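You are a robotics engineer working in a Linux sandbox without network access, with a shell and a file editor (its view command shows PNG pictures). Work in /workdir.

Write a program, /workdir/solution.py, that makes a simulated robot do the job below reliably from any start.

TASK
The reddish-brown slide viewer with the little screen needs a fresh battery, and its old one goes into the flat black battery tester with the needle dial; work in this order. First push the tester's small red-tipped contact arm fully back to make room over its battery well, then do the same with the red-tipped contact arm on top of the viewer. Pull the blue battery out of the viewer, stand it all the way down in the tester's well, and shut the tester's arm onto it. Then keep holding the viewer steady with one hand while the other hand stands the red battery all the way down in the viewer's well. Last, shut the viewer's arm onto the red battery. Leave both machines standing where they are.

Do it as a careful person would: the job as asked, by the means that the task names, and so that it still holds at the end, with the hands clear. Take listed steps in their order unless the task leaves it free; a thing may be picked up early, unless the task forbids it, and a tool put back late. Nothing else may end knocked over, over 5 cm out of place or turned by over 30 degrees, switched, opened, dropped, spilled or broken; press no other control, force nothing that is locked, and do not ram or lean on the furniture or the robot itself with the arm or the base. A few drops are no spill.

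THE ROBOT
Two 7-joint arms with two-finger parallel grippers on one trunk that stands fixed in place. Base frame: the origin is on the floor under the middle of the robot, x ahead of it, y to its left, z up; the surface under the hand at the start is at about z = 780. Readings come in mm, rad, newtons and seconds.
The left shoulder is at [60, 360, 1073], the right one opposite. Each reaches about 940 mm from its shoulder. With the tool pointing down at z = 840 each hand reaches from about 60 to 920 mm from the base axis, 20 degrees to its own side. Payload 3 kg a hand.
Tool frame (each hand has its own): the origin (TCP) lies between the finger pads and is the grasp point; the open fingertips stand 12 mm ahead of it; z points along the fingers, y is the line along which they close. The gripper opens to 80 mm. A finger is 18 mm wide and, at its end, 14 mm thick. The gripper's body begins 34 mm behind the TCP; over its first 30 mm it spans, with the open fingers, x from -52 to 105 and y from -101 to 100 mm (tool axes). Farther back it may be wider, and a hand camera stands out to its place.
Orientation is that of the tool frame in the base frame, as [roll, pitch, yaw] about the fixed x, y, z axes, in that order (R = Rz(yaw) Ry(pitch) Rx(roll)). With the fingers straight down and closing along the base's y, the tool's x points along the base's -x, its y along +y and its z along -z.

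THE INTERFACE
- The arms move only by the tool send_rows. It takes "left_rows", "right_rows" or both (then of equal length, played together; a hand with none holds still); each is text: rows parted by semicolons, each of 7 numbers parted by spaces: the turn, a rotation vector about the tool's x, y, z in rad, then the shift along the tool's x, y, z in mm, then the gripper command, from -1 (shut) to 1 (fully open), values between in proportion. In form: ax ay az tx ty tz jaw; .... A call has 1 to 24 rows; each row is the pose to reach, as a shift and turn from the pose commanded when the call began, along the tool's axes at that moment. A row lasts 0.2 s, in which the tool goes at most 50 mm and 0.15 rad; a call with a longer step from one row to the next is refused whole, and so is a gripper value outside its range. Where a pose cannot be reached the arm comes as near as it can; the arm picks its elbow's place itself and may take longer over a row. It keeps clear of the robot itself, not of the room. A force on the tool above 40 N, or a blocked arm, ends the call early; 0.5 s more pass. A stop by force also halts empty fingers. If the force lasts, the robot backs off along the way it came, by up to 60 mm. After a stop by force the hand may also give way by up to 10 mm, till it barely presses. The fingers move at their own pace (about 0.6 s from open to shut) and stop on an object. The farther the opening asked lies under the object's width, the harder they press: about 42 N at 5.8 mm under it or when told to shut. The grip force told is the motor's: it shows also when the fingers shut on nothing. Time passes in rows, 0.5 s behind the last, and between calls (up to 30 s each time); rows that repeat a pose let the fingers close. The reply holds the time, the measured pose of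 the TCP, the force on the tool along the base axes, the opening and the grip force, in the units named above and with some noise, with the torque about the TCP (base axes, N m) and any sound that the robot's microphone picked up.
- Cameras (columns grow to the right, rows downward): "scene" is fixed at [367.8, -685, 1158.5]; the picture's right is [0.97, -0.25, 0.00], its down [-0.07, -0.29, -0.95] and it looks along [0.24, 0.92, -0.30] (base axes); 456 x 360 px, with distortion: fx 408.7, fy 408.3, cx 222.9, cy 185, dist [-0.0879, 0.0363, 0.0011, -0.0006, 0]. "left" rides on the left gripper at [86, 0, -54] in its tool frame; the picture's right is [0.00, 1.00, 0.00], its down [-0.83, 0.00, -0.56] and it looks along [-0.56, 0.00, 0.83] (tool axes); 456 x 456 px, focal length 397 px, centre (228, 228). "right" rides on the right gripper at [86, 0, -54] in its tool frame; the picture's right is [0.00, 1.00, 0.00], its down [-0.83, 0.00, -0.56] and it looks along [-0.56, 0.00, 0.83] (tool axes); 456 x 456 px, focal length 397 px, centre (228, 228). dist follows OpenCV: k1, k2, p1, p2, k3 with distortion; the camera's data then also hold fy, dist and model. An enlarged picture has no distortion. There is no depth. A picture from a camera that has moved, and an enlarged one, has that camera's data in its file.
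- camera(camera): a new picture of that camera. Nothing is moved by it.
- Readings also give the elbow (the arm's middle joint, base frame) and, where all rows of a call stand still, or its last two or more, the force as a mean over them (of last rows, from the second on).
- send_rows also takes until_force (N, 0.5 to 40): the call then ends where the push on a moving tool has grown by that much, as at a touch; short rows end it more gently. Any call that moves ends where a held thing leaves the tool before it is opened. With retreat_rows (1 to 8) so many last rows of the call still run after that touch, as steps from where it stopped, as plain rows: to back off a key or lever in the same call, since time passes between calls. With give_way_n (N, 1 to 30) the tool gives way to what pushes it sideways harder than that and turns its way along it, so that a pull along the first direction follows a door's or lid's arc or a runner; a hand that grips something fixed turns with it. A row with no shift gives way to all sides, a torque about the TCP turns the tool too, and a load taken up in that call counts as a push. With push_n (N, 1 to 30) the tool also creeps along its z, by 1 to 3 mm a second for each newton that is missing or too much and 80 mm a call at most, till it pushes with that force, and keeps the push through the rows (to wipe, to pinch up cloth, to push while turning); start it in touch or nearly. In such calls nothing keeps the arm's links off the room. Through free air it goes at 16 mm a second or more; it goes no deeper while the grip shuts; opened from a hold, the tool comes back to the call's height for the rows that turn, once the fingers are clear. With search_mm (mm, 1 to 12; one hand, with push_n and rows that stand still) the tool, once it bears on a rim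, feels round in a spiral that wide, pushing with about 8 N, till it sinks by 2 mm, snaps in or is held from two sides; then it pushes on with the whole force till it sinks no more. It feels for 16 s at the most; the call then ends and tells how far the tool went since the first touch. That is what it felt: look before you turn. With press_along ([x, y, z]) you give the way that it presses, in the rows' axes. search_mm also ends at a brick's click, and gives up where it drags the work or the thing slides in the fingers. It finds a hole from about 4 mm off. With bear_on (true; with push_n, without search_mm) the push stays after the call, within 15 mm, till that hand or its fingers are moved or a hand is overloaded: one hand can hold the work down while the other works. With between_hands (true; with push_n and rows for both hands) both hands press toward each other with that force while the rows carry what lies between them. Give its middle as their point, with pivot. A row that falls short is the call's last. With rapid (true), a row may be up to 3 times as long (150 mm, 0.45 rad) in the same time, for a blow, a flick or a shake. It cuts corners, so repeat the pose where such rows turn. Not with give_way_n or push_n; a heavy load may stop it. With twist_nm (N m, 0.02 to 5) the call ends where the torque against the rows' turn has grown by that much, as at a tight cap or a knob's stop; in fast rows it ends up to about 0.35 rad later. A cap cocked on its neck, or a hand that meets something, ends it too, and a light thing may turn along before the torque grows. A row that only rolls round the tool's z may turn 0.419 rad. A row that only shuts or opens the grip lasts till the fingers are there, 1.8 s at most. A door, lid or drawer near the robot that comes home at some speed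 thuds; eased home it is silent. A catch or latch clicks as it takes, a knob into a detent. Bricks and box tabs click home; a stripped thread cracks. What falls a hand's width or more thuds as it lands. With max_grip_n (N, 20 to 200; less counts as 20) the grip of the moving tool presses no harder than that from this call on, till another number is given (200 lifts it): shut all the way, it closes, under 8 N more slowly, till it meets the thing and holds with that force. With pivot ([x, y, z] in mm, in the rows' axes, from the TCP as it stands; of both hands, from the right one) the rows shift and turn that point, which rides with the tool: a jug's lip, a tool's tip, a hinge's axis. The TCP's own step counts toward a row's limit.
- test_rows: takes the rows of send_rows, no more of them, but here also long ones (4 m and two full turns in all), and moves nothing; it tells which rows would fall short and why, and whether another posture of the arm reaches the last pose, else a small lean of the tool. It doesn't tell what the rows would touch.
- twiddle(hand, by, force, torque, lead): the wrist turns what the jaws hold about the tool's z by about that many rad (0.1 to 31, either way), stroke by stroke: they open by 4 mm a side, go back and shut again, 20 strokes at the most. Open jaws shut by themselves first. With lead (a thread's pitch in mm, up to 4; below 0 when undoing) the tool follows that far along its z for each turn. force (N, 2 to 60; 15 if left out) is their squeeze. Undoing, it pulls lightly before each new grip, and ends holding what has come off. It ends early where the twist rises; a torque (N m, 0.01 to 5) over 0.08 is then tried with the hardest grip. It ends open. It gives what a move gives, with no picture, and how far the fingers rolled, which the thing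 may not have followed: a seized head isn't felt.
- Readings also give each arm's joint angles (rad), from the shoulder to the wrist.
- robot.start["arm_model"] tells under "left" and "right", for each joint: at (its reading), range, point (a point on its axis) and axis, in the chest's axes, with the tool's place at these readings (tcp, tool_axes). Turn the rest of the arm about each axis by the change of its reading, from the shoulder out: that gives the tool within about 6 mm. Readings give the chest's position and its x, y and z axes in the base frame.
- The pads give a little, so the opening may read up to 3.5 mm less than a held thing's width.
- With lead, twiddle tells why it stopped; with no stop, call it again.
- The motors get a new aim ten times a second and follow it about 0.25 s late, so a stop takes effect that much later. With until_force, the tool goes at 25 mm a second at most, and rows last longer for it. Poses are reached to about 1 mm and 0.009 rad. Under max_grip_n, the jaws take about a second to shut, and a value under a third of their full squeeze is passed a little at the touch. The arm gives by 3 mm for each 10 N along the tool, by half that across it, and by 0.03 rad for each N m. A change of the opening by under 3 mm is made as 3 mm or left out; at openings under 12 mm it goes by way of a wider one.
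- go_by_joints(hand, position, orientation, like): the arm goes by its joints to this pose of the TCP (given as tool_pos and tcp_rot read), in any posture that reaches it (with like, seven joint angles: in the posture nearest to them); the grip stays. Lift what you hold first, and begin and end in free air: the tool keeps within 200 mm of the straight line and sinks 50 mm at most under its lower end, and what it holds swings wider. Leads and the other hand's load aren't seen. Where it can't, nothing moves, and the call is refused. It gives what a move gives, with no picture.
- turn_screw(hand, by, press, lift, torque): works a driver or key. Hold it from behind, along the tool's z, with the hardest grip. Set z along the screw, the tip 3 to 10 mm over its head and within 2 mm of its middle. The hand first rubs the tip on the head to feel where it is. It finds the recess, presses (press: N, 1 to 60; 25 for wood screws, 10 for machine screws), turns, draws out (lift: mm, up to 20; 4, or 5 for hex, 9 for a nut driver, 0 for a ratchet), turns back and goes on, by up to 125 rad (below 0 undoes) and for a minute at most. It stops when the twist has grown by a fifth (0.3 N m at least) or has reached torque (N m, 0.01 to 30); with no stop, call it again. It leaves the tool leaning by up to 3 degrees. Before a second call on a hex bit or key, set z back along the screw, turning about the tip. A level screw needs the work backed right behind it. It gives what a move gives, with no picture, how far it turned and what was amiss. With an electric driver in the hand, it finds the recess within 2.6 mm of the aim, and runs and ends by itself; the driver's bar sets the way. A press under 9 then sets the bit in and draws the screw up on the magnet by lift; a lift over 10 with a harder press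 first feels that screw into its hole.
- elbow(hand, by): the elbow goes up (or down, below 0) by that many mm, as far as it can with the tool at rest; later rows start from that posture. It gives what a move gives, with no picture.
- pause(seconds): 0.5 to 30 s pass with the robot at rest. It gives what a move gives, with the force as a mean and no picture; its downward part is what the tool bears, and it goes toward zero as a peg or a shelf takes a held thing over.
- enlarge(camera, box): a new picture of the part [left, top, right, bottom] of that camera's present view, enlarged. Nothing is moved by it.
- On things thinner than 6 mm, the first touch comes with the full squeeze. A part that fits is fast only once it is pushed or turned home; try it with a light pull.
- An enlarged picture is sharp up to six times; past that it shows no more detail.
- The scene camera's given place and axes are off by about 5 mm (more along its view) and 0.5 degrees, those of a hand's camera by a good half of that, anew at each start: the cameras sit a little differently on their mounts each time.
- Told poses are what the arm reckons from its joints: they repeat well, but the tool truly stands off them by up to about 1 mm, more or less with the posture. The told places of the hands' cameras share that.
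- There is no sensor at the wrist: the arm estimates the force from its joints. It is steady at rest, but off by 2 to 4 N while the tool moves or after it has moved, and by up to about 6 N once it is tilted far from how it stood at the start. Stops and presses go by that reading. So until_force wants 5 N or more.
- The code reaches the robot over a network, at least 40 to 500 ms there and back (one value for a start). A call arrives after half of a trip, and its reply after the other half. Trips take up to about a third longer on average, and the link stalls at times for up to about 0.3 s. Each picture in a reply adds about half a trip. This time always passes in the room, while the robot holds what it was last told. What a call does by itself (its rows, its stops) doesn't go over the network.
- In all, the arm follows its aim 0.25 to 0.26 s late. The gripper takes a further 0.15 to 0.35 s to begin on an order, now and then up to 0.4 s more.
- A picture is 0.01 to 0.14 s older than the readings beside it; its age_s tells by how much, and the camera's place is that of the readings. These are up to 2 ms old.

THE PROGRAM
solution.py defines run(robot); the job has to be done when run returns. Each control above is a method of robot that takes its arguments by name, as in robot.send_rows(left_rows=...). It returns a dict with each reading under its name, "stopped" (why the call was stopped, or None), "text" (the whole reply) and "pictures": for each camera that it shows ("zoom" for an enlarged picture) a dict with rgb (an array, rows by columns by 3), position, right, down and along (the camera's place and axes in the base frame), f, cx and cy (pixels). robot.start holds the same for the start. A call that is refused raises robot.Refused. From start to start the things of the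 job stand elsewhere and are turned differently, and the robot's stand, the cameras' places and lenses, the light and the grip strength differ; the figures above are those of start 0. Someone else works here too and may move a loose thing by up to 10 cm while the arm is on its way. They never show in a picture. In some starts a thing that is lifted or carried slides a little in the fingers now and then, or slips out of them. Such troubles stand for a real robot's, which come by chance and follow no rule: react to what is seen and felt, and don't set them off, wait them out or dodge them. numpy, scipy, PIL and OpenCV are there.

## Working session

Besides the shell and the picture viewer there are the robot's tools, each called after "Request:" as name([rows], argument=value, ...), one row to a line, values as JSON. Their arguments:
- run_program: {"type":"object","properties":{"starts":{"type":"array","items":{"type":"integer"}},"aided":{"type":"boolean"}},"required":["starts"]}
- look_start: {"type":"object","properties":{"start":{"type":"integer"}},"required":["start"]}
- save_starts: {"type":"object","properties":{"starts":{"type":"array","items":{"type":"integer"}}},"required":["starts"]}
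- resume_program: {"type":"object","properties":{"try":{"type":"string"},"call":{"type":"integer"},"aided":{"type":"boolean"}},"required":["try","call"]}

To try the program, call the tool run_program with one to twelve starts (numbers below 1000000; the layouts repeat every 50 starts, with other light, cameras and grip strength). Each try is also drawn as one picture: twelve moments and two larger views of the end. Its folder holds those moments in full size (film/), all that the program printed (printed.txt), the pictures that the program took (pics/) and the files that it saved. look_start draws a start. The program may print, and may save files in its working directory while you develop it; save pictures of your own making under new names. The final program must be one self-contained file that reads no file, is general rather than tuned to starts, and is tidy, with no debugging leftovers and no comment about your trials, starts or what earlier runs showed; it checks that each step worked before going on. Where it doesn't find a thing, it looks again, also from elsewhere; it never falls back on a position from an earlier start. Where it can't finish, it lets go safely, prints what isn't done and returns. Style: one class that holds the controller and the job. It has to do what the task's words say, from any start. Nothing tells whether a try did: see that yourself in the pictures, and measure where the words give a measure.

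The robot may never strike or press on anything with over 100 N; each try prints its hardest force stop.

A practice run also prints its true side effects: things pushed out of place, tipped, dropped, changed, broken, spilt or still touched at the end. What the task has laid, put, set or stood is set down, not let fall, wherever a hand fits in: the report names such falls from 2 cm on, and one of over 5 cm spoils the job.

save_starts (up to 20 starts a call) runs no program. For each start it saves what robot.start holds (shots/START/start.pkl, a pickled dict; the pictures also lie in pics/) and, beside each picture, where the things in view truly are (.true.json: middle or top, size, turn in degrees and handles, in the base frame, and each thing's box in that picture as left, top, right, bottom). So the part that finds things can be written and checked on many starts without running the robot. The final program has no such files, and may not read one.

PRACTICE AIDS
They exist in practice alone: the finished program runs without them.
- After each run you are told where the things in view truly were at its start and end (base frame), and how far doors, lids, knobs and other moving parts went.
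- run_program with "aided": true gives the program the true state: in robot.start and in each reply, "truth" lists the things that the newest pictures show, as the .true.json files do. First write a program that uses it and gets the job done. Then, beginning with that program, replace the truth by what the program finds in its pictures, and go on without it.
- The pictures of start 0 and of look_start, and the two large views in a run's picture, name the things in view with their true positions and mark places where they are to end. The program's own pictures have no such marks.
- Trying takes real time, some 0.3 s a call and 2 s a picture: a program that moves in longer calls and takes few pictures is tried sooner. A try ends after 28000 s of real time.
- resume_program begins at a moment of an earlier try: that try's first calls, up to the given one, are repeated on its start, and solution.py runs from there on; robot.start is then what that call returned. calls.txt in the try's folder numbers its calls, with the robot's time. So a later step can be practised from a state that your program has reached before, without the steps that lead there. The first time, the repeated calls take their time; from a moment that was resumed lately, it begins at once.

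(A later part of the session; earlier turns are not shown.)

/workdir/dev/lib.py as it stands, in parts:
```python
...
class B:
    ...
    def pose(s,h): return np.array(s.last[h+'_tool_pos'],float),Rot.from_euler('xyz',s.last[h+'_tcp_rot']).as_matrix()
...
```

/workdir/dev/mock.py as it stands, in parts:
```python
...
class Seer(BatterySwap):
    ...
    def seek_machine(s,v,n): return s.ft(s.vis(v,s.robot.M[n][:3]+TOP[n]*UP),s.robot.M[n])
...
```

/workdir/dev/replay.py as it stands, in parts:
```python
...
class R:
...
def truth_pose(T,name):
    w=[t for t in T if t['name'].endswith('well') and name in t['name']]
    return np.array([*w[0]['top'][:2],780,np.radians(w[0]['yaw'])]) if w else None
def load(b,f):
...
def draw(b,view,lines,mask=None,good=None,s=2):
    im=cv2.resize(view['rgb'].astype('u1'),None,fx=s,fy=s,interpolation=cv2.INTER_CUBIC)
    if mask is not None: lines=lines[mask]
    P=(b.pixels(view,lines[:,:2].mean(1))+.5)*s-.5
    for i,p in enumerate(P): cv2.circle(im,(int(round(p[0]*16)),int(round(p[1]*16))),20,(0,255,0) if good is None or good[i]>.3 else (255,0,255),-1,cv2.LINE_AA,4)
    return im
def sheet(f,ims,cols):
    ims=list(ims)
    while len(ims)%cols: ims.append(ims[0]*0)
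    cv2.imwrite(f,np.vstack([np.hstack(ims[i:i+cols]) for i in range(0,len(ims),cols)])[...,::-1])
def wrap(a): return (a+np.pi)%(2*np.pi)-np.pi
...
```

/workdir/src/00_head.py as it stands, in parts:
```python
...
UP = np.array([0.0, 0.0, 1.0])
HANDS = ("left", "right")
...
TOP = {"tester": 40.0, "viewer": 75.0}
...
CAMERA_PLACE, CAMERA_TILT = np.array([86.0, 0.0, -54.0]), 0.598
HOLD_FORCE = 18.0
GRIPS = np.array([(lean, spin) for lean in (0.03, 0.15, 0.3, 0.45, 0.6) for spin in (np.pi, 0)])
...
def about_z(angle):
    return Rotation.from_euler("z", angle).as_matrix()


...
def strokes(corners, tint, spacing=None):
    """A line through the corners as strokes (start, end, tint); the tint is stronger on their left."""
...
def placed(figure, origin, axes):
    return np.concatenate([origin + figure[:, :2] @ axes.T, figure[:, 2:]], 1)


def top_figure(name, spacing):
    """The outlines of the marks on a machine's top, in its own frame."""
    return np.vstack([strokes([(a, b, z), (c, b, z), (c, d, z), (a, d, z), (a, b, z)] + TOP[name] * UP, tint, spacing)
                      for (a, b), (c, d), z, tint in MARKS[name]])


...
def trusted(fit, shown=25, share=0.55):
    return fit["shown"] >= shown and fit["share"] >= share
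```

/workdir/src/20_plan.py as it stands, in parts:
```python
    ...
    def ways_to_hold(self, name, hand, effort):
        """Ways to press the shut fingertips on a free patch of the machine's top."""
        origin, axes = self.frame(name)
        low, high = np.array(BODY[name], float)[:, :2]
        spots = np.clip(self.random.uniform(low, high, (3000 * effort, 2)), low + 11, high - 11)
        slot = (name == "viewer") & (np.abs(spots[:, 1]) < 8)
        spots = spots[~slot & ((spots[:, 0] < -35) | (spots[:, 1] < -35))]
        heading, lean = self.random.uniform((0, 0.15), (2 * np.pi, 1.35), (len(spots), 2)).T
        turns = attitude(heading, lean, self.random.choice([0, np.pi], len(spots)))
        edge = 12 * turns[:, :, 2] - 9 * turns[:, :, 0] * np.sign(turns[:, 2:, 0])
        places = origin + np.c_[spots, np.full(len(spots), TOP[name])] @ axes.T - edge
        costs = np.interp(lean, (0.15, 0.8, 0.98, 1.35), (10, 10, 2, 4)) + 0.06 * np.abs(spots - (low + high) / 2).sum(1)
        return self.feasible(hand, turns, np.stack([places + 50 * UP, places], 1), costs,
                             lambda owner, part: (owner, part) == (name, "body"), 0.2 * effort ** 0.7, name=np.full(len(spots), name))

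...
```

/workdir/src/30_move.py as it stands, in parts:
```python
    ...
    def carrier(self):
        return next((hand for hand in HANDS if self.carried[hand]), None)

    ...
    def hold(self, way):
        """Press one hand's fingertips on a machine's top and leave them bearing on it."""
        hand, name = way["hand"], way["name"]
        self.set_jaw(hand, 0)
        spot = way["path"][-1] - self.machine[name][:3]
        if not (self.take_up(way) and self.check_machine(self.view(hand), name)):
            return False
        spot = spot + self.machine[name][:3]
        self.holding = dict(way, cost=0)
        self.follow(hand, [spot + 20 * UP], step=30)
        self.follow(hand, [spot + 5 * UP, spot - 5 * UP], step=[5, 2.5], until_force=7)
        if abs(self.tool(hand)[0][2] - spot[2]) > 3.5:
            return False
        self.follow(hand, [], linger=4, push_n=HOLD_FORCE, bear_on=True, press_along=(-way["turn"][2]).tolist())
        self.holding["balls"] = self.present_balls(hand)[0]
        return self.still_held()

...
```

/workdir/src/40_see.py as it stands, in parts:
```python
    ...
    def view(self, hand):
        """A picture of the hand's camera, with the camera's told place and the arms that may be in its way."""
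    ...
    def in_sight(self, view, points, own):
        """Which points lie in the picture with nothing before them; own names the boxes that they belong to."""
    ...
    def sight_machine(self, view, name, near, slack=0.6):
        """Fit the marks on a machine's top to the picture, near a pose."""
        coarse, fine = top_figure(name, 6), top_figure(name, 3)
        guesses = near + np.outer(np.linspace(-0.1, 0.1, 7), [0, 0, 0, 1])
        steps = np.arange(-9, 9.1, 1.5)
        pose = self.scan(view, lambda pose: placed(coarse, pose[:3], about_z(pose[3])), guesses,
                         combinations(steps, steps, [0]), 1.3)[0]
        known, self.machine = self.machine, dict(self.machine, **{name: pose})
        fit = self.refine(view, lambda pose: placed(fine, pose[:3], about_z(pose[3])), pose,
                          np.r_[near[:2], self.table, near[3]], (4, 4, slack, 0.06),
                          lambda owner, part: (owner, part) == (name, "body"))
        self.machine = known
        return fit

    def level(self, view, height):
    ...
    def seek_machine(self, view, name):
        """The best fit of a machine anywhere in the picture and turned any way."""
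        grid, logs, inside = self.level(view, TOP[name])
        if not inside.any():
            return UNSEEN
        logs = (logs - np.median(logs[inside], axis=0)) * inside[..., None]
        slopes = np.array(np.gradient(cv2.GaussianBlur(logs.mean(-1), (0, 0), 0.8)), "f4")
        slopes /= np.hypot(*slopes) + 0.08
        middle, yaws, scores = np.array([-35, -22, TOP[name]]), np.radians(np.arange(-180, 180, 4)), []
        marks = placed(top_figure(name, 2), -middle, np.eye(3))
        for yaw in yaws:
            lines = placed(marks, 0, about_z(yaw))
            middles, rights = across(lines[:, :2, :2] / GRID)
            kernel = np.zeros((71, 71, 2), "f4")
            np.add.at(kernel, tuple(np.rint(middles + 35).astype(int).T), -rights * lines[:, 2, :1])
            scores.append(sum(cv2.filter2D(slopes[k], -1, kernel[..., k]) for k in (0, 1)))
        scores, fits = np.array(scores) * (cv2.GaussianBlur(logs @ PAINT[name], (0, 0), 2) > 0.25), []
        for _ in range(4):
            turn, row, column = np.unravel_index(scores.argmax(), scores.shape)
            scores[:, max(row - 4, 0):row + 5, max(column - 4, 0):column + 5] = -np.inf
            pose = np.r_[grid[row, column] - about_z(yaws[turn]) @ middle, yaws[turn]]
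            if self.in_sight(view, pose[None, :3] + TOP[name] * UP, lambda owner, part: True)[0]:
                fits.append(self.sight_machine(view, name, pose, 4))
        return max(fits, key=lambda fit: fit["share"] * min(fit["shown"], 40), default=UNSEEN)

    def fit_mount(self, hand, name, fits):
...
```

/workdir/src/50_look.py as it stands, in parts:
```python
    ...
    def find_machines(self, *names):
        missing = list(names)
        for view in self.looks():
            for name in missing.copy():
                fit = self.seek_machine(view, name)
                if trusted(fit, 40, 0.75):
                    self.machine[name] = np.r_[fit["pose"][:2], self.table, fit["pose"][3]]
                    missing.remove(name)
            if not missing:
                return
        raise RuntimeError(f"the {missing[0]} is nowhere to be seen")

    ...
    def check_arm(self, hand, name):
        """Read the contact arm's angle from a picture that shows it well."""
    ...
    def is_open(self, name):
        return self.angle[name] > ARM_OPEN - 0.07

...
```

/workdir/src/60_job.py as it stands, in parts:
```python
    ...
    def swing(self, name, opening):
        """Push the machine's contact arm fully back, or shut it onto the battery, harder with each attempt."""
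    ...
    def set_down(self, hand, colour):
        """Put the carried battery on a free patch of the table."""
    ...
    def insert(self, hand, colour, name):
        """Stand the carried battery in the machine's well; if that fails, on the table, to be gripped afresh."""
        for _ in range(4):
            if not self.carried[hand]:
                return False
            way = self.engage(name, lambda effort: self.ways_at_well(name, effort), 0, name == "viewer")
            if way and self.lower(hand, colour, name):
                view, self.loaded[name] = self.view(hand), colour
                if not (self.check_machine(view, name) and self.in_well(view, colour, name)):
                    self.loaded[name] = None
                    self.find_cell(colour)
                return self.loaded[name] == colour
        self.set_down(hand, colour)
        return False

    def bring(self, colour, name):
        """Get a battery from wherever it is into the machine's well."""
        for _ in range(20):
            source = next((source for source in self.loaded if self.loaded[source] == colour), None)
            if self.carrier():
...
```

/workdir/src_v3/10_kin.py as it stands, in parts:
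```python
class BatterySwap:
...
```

```bash
cd /workdir && python3 - <<'EOF'
def sub(f,a,b):
    s=open(f).read();assert s.count(a)==1,(f,a,s.count(a));open(f,'w').write(s.replace(a,b))
sub('src/00_head.py','HOLD_FORCE = 18.0','HOLD_FORCE = 16.0')
sub('src/30_move.py','step=[5, 2.5], until_force=7','step=[5, 1.5], until_force=7')
sub('src/20_plan.py','costs = np.interp(lean, (0.15, 0.8, 0.98, 1.35), (10, 10, 2, 4)) + 0.06 * np.abs(spots - (low + high) / 2).sum(1)',
 'costs = np.interp(lean, (0.8, 0.98, 1.35), (10, 2, 4)) + 0.06 * np.abs(spots - (low + high) / 2).sum(1)')
sub('src/60_job.py','''        self.set_down(hand, colour)
        return False
''','''        self.set_down(hand, colour)
        if not self.carrier():
            self.check_arm(hand, name)
            if not self.is_open(name):
                self.swing(name, True)
        return False
''')
EOF
./mk.sh; export OMP_NUM_THREADS=1; cd dev; sed -n 1,200p mock.py | head -150; (timeout 500 python3 t_start.py 0 > /tmp/ts0.txt & timeout 500 python3 t_start.py 1 > /tmp/ts1.txt; wait); sort -n /tmp/ts0.txt /tmp/ts1.txt
```

```text
"""Kinematic stand-in with true-state 'vision', to exercise the job logic offline."""
import sys,os,time,pickle,glob,json
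os.environ['OMP_NUM_THREADS']='1';os.environ['OPENBLAS_NUM_THREADS']='1'
sys.path.insert(0,'/workdir/dev');os.chdir('/workdir')
from layouts import layout
src=''.join(open(f).read() for f in sorted(glob.glob('/workdir/src/*.py')));exec(compile(src,'/workdir/solution.py','exec'))
class Refused(Exception): pass
class Mock:
    Refused=Refused
    def __init__(s,n,trouble):
        s.start,lay=layout(n);s.st={k:v for k,v in s.start.items() if k!='pictures'};s.k=BatterySwap(s);s.rng=np.random.default_rng(n+1000);s.trouble=trouble
        s.M={k:np.array([*lay[k][:2],780,lay[k][2]]) for k in('tester','viewer')};s.A={'tester':0,'viewer':ARM_SHUT}
        s.C={'red':cell_pose(np.array([*lay['red'],780.]),UP),'blue':cell_pose(s.M['viewer'][:3]+45*UP,UP)};s.held={};s.calls=0;s.notes=[]
    def tool(s,h): return np.array(s.st[h+'_tool_pos']),Rotation.from_euler('xyz',s.st[h+'_tcp_rot']).as_matrix()
    def put(s,h,q,p,T):
        s.st=dict(s.st,stopped=None);s.calls+=1;s.st['time_s']+=2
        s.st[h+'_joint angles']=list(q);s.st[h+'_tool_pos']=list(p);s.st[h+'_tcp_rot']=list(Rotation.from_matrix(T).as_euler('xyz'))
        if h in s.held:
            c,f,a=s.held[h]
            if s.rng.random()<s.trouble/2:
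                R_=Rotation.from_rotvec([0,s.rng.choice([-.1,.1,.25]),0]);f,a=R_.apply(f)+s.rng.uniform(0,6)*(-T[2]),R_.apply(a);s.held[h]=c,f,a;s.notes.append('slide')
            s.C[c]=cell_pose(p+T@f,T@a)
    def drop(s,h):
        c,f,a=s.held.pop(h);P=s.C[c];foot,ax=cell_ends(P)
        for n,m in s.M.items():
            if np.hypot(*(foot-m[:3])[:2])<4: s.C[c]=cell_pose(m[:3]+FLOOR[n]*UP,UP);return
        if foot[2]<786 and ax[2]>.98: s.C[c]=cell_pose(np.r_[foot[:2],780],UP);return
        while True:
            xy=P[:2]+s.rng.normal(0,60 if P[2]>800 else 1,2)
            if 430<xy[0]<740 and all(np.linalg.norm((l:=(np.r_[xy,780]-m[:3])@about_z(m[3]))[:2]-np.clip(l[:2],BODY[n][0][:2],BODY[n][1][:2]))>28 for n,m in s.M.items()): break
            if P[2]<=800: break
        s.C[c]=np.r_[xy,793,s.rng.uniform(-3,3) if P[2]>800 else P[3],np.pi/2];s.notes.append('lying')
    def go_by_joints(s,hand,position,orientation,like):
        s.put(hand,like,np.array(position),Rotation.from_euler('xyz',orientation).as_matrix())
        if hand in s.held and s.rng.random()<s.trouble: s.drop(hand);s.st[hand+'_gripper_width']=0
        return s.st
    def send_rows(s,until_force=None,push_n=None,**k):
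        h='left' if 'left_rows' in k else 'right';rows=np.array([r.split() for r in k[h+'_rows'].split(';')],float);p0,T0=s.tool(h);q=np.array(s.st[h+'_joint angles'])[None]
        assert len(rows)<=24 and np.linalg.norm(np.diff(np.vstack([[0,0,0],rows[:,3:6]]),axis=0),axis=1).max()<=50 and np.abs(rows[:,6]).max()<=1
        caller=sys._getframe(2).f_code.co_name
        if until_force==7 and caller in('hold','lower','set_down'): rows=rows[:-2]
        for r in rows:
            p,T=p0+T0@r[3:6],T0@Rotation.from_rotvec(r[:3]).as_matrix();q,ok=s.k.reach(h,p[None],T[None],q)
            if not ok[0]: s.notes.append('unreached '+caller)
        s.put(h,q[0],p,T);w=(rows[-1,6]+1)*40;s.st[h+'_wrist_force']=[0,0,push_n or 0]
        if w<20 and h not in s.held and s.st[h+'_gripper_width']>30:
            for c,P in s.C.items():
                if np.linalg.norm(P[:3]-p)<26: a=cell_ends(P)[1]@T;a=a*([0,1,0] if abs(a[1])>.75 else [1,0,1]);a/=np.linalg.norm(a);s.held[h]=c,(P[:3]-p)@T*[1,0,1]-25*a,a
        if h in s.held and w>s.st[h+'_gripper_width']+3: s.drop(h)
        s.st[h+'_gripper_width']=(49 if abs(s.held[h][2][1])>.5 else 24.5) if h in s.held else w
        if caller=='swing' and until_force: L=sys._getframe(2).f_locals;s.A[L['name']]=ARM_OPEN if L['opening'] else ARM_SHUT
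        return s.st
    def camera(s,camera):
        p,T=s.tool(camera);ax=T@np.array([[0,1,0],[-.827,0,-.563],[-.563,0,.827]]).T
        return dict(pictures={camera:dict(rgb=np.zeros((2,2,3)),position=p+T@CAMERA_PLACE,right=ax[:,0],down=ax[:,1],along=ax[:,2],f=397,cx=228,cy=228)})
class Seer(BatterySwap):
    def vis(s,v,p,own=lambda o,p:True): return bool(s.in_sight(v,p[None],own)[0])
    def ft(s,ok,pose): return dict(pose=pose.copy(),shown=60,share=.9 if ok else .1,telling=3)
    def seek_machine(s,v,n): return s.ft(s.vis(v,s.robot.M[n][:3]+TOP[n]*UP),s.robot.M[n])
    def sight_machine(s,v,n,*a): return s.ft(1,s.robot.M[n])
    def fit_mount(s,*a): pass
    def sight_arm(s,v,n): w=v['place']-s.machine[n][:3]-hinge(n)[2]*UP;return dict(s.ft(1,np.r_[0,0,0,s.robot.A[n]]),telling=4 if s.robot.A[n]>1 else 4*np.hypot(*w[:2])/np.linalg.norm(w))
    def seek_cell(s,v,c): return s.ft(s.vis(v,s.robot.C[c][:3],lambda o,p:o==c) and s.robot.C[c][2]<810,s.robot.C[c])
    def sight_loose(s,v,c,near): return s.ft(np.linalg.norm(near[:3]-s.robot.C[c][:3])<14,s.robot.C[c])
    def sight_in_well(s,v,c,n): return s.ft(np.linalg.norm(s.machine[n][:2]-s.robot.C[c][:2])<3,s.robot.C[c])
    def sight_load(s,v,c): return s.ft(1,s.robot.C[c])
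if __name__=='__main__':
  for n in map(int,sys.argv[2:]):
    r=Mock(n,float(sys.argv[1]));t=time.time();b=Seer(r);b.work()
    ok=all(np.linalg.norm(r.C[c][:2]-r.M[m][:2])<2 and r.A[m]<.1 for c,m in(('blue','tester'),('red','viewer')))
    print(n,'OK' if ok else 'FAIL',r.calls,'%.0fs'%(time.time()-t),r.notes,flush=True)
 0 v-  85 0.36 | v-  75 0.42 | t+ 144 1.00 | t-  98 0.24 | r-  63 0.23 | r+  58 0.80
 1 v-  65 0.37 | v+  73 0.93 | t+ 168 0.98 | t-  93 0.19 | r+  45 0.87 | r-  57 0.25
 2 v-  56 0.40 | v+  84 0.96 | t+ 142 1.00 | t- 124 0.17 | r+  58 0.87 | r-  48 0.23
 3 v-  80 0.28 | v+  65 1.00 | t- 108 0.21 | t-  34 0.38 | r+  25 0.80 | r+  60 0.80
 4 v-  68 0.18 | v-  75 0.55 | t+ 142 1.00 | t- 112 0.21 | r-   9 0.45 | r-   0 0.00
 5 v-  63 0.49 | v+  59 0.92 | t+ 161 0.99 | t-  56 0.24 | r-  38 0.22 | r+  60 0.82
 6 v-  48 0.10 | v+  80 0.97 | t+ 155 0.99 | t- 116 0.23 | r-  42 0.18 | r-  46 0.31
 7 v-  57 0.34 | v+  76 1.00 | t+ 146 1.00 | t- 126 0.16 | r+  58 0.84 | r-  11 0.31
 8 v-  48 0.48 | v+  67 0.96 | t+ 144 1.00 | t- 147 0.18 | r+  49 0.66 | r-  68 0.13
 9 v-  57 0.52 | v+  64 0.94 | t+ 151 0.99 | t-  26 0.92 | r-  35 0.24 | r-  41 0.47
10 v-  60 0.57 | v+  58 0.93 | t+ 159 0.99 | t- 123 0.30 | r-  47 0.24 | r-  39 0.22
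11 v-  61 0.31 | v-  45 0.11 | t+ 159 1.00 | t- 105 0.19 | r+  52 0.80 | r-   0 0.00
12 v-  57 0.27 | v+  61 0.97 | t+ 150 0.97 | t- 107 0.21 | r+  55 0.88 | r-  67 0.24
13 v-  61 0.36 | v-  52 0.48 | t+ 159 0.99 | t- 145 0.19 | r-  41 0.27 | r-   0 0.00
14 v-  62 0.38 | v+  57 0.97 | t+ 159 0.96 | t- 128 0.21 | r-  36 0.22 | r-  58 0.24
15 v-   0 0.00 | v+  71 0.93 | t- 138 0.20 | t-  25 0.45 | r-   0 0.00 | r+  36 0.82
16 v-  59 0.41 | v+  63 0.98 | t+ 152 0.95 | t-  49 0.49 | r+  34 0.80 | r+  60 0.86
17 v-  68 0.44 | v+  60 0.97 | t+ 143 1.00 | t-  59 0.32 | r-  45 0.26 | r+  61 0.81
18 v-  61 0.66 | v+  84 0.98 | t- 132 0.33 | t-  56 0.23 | r-   0 0.00 | r-  51 0.16
19 v-  58 0.42 | v+  67 0.96 | t+ 151 0.96 | t-  36 0.32 | r+  54 0.65 | r-  18 0.40
20 v-  63 0.48 | v+  55 0.89 | t+ 160 1.00 | t-  33 0.43 | r-  42 0.25 | r-  23 0.15
21 v-  61 0.36 | v+  57 0.99 | t+ 144 1.00 | t-  76 0.23 | r+  36 0.71 | r-  39 0.39
22 v-  58 0.38 | v+  59 0.95 | t+ 145 1.00 | t- 147 0.14 | r+  65 0.89 | r-  37 0.30
23 v-  61 0.31 | v+  78 0.95 | t+ 159 1.00 | t-  66 0.29 | r+  59 0.87 | r-  64 0.25
24 v-  61 0.24 | v+  55 0.97 | t+ 168 0.99 | t- 136 0.22 | r-  59 0.33 | r-  67 0.28
25 v-  52 0.72 | v+  76 0.95 | t+ 158 0.99 | t-  48 0.54 | r-  38 0.27 | r-  35 0.22
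26 v-  68 0.24 | v+  88 0.97 | t+ 144 0.99 | t- 110 0.20 | r-  51 0.20 | r-  48 0.12
27 v-  82 0.28 | v+  77 0.97 | t-  57 0.60 | t-  26 0.57 | r-   0 0.00 | r-  38 0.11
28 v-  31 0.23 | v+  62 0.94 | t+ 155 1.00 | t- 134 0.19 | r-  44 0.29 | r-  36 0.26
29 v-  31 0.74 | v+  68 0.94 | t+ 154 0.98 | t- 102 0.25 | r+  61 0.78 | r-  38 0.15
30 v-  70 0.49 | v-  85 0.52 | t+ 159 0.98 | t- 112 0.15 | r+  63 0.77 | r-   0 0.00
31 v-  39 0.38 | v+  84 0.95 | t+ 156 0.99 | t-  65 0.29 | r+  57 0.85 | r-  38 0.18
32 v-  60 0.44 | v+  58 0.93 | t+ 146 1.00 | t-  81 0.28 | r+  27 0.78 | r-   0 0.00
33 v-  61 0.36 | v+  80 0.99 | t+ 167 0.99 | t-  59 0.40 | r-  50 0.27 | r-  38 0.10
34 v-  60 0.47 | v+  60 0.95 | t+ 140 1.00 | t-  92 0.24 | r+  59 0.88 | r-  41 0.45
35 v-  34 0.39 | v+  80 0.91 | t+ 153 1.00 | t- 132 0.20 | r-  55 0.25 | r-  57 0.14
36 v-  86 0.42 | v-  73 0.20 | t+ 161 0.98 | t- 127 0.26 | r-  26 0.35 | r-   0 0.00
37 v-  63 0.37 | v+  68 0.99 | t+ 168 0.96 | t- 141 0.25 | r+  60 0.83 | r+  62 0.88
38 v-  81 0.28 | v+  57 0.97 | t-  75 0.56 | t-  15 0.00 | r-   0 0.00 | r+  66 0.83
39 v-  56 0.45 | v+  56 0.98 | t+ 150 1.00 | t- 130 0.23 | r-  43 0.26 | r+  57 0.79
```

```bash
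cd /workdir && sed -i 's/if trusted(fit, 40, 0.75):/if trusted(fit, 40, 0.8):/' src/50_look.py && ./mk.sh && export OMP_NUM_THREADS=1 && cat > /tmp/t1.py <<'EOF'
import sys;sys.path.insert(0,'/workdir/dev')
from replay import *
ims=[]
for s,h,name in((25,'left','viewer'),(29,'left','viewer'),(18,'left','viewer'),(9,'right','tester')):
    st=pickle.load(open(f'/workdir/shots/{s}/start.pkl','rb'));r=R();r.start=st;b=BatterySwap(r)
    r.camera=lambda camera:dict(pictures={camera:st['pictures'][camera]})
    v=b.view(h);fit=b.seek_machine(v,name);p=fit['pose'];print(p,fit['shown'],fit['share'])
    ims.append(draw(b,v,placed(top_figure(name,3),p[:3],about_z(p[3])),fit['mask'],fit['trust'],s=1))
sheet('/tmp/a.png',ims,2)
EOF
python3 /tmp/t1.py; python3 dev/mock.py 0.1 3 4 13 14 & python3 dev/mock.py 0.1 15 16 17 21; wait
```

```text
[729.97415651  75.83652628 780.31745895   1.67661385] 51.8492246062449 0.7159223765042764
[537.97191754 217.25898849 778.02624978   1.56824474] 31.0 0.7394965323970816
[484.81806914 548.63166052 777.31385799   1.56047611] 60.80431704734817 0.6564544640189091
[533.34845564 -92.77123336 778.35017117   1.57581266] 143.8252452529127 0.34956557411847017
15 OK 116 5s []
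3 OK 97 5s []
16 OK 95 5s ['slide']
4 OK 113 5s ['slide', 'slide', 'lying', 'slide']
13 OK 97 4s []
17 OK 143 7s ['lying', 'slide']
14 OK 94 4s []
21 OK 94 4s []
```

View /tmp/a.png

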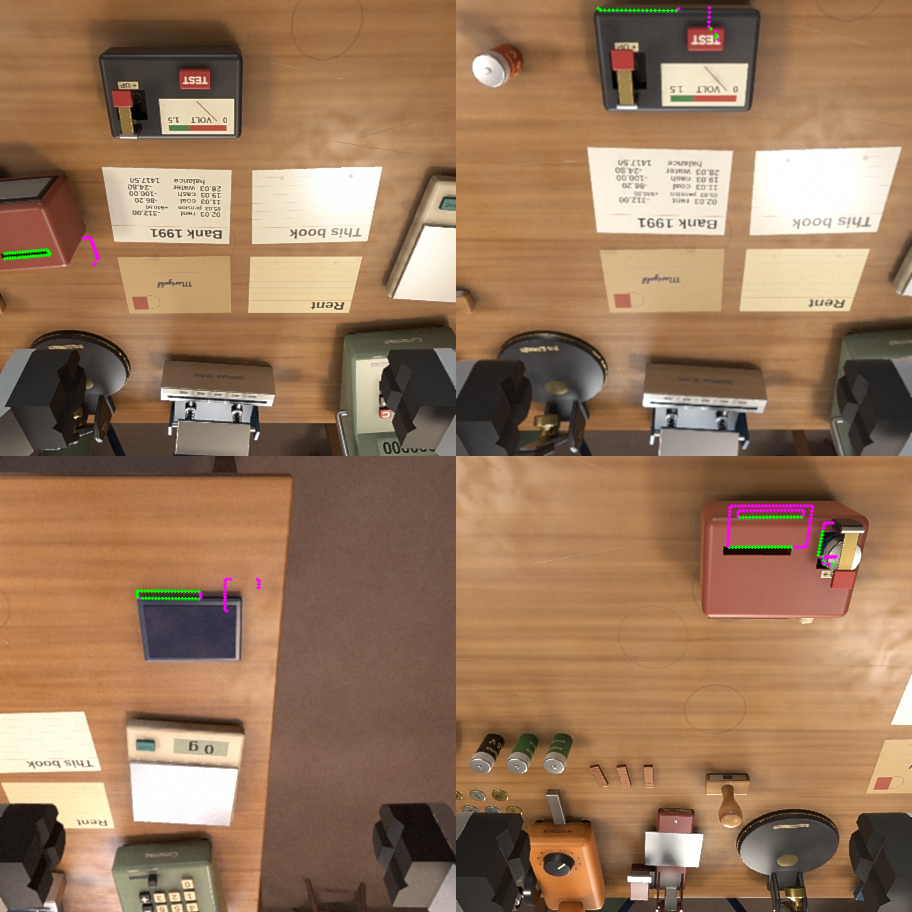

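```bash
cd /workdir && export OMP_NUM_THREADS=1 && cat > dev/t_well.py <<'EOF'
from replay import *
import json
def well(fit,name):
    if 'mask' not in fit: return 0,0
    w=(top_figure(name,3)[:,0,0]>-20)[fit['mask']];return w.sum(),fit['trust']@w
k=int(sys.argv[1])
for s in range(k,40,2):
    st=pickle.load(open(f'/workdir/shots/{s}/start.pkl','rb'));r=R();r.start=st;b=BatterySwap(r)
    r.camera=lambda camera:dict(pictures={camera:st['pictures'][camera]})
    T=[t for f in glob.glob(f'/workdir/shots/{s}/pics/*.true.json') for t in (lambda j:j['things'] if isinstance(j,dict) else j)(json.load(open(f)))]
    for name in('viewer','tester'):
        p=truth_pose(T,name)
        for v in [b.view(h) for h in HANDS]:
            fit=b.seek_machine(v,name);ok='pose' in fit and p is not None and np.hypot(*(fit['pose']-p)[:2])<10 and abs(wrap(fit['pose'][3]-p[3]))<.1
            if fit['share']>.5: print(name[0],'+' if ok else '-','%.0f %.0f'%well(fit,name)[::-1],'%3.0f %.2f'%(fit['shown'],fit['share']),s,flush=True)
EOF
cd dev; (python3 t_well.py 0 > /tmp/ts0.txt & python3 t_well.py 1 > /tmp/ts1.txt; wait); sort -k1,2 -k3,3n /tmp/ts0.txt /tmp/ts1.txt | tr '\n' '|'
```

```text
t + 28 28 142 1.00 4|t + 36 36 150 1.00 39|t + 36 37 151 0.99 9|t + 37 40 154 0.98 29|t + 39 41 155 0.99 6|t + 39 45 159 0.96 14|t + 41 41 155 1.00 28|t + 41 42 156 0.99 31|t + 42 44 158 0.99 25|t + 42 45 159 0.98 30|t + 43 46 159 0.99 13|t + 44 45 159 0.99 10|t + 44 46 144 0.99 26|t + 44 48 161 0.98 36|t + 45 46 143 1.00 17|t + 45 46 144 1.00 21|t + 45 46 159 1.00 11|t + 45 46 159 1.00 23|t + 45 48 140 1.00 34|t + 45 53 152 0.95 16|t + 46 46 160 1.00 20|t + 46 47 144 1.00 8|t + 46 47 145 1.00 22|t + 46 47 161 0.99 5|t + 46 53 151 0.96 19|t + 47 49 144 1.00 0|t + 47 54 168 0.96 37|t + 48 49 146 1.00 32|t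 + 48 54 150 0.97 12|t + 49 54 142 1.00 2|t + 50 54 168 0.98 1|t + 51 54 146 1.00 7|t + 52 53 167 0.99 33|t + 53 54 168 0.99 24|t + 54 54 153 1.00 35|t - 0 23  57 0.60 27|t - 0 33  75 0.56 38|v + 13 13  55 0.97 24|v + 13 14  58 0.93 10|v + 14 14  57 0.97 14|v + 14 16  56 0.98 39|v + 15 15  59 0.95 22|v + 15 16  57 0.97 38|v + 15 17  57 0.99 21|v + 16 16  58 0.93 32|v + 16 16  60 0.95 34|v + 17 18  61 0.97 12|v + 17 18  62 0.94 28|v + 18 18  60 0.97 17|v + 19 19  63 0.98 16|v + 19 20  64 0.94 9|v + 20 22  59 0.92 5|v + 22 24  68 0.94 29|v + 23 23  67 0.96 8|v + 27 30  73 0.93 1|v + 29 31  65 1.00 3|v + 29 31  68 0.99 37|v + 29 43  55 0.89 20|v + 30 46  67 0.96 19|v + 32 32  76 1.00 7|v + 32 33  77 0.97 27|v + 32 43  76 0.95 25|v + 32 46  80 0.91 35|v + 33 47  71 0.93 15|v + 34 35  78 0.95 23|v + 36 41  80 0.99 33|v + 37 37  80 0.97 6|v + 38 43  84 0.95 31|v + 39 42  84 0.96 2|v + 41 42  84 0.98 18|v + 44 44  88 0.97 26|v - 0 16  52 0.72 25|v - 0 16  60 0.57 10|v - 0 17  61 0.66 18|v - 0 32  75 0.55 4|v - 0 41  85 0.52 30|v - 3 10  31 0.74 29|v - 4 13  57 0.52 9|
```

```bash
cd /workdir && python3 - <<'EOF'
def sub(f,a,b):
    s=open(f).read();assert s.count(a)==1,(f,a,s.count(a));open(f,'w').write(s.replace(a,b))
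sub('src/40_see.py','''            if self.in_sight(view, pose[None, :3] + TOP[name] * UP, lambda owner, part: True)[0]:
                fits.append(self.sight_machine(view, name, pose, 4))
''','''            fits.append(self.sight_machine(view, name, pose, 4))
        fits = [fit for fit in fits if fit["at_well"] > 8]
''')
sub('src/40_see.py','''        self.machine = known
        return fit
''','''        self.machine = known
        return dict(fit, at_well=fit["shown"] and fit["trust"] @ (fine[fit["mask"], 0, 0] > -20))
''')
sub('src/40_see.py','"""Fit the marks on a machine\'s top to the picture, near a pose."""','"""Fit the marks on a machine\'s top to the picture, near a pose; at_well counts the well\'s fitting strokes."""')
sub('src/50_look.py','trusted(fit, 40, 0.8)','trusted(fit, 40, 0.75)')
EOF
./mk.sh; export OMP_NUM_THREADS=1; cd dev; (python3 t_well.py 0 > /tmp/ts0.txt & python3 t_well.py 1 > /tmp/ts1.txt; wait); sort -k1,2 -k3,3n /tmp/ts0.txt /tmp/ts1.txt | cut -c1-3 | uniq -c; cd ..; ./mk.sh dev/aid.py
```

```text
     35 t +
      2 t -
     34 v +
```

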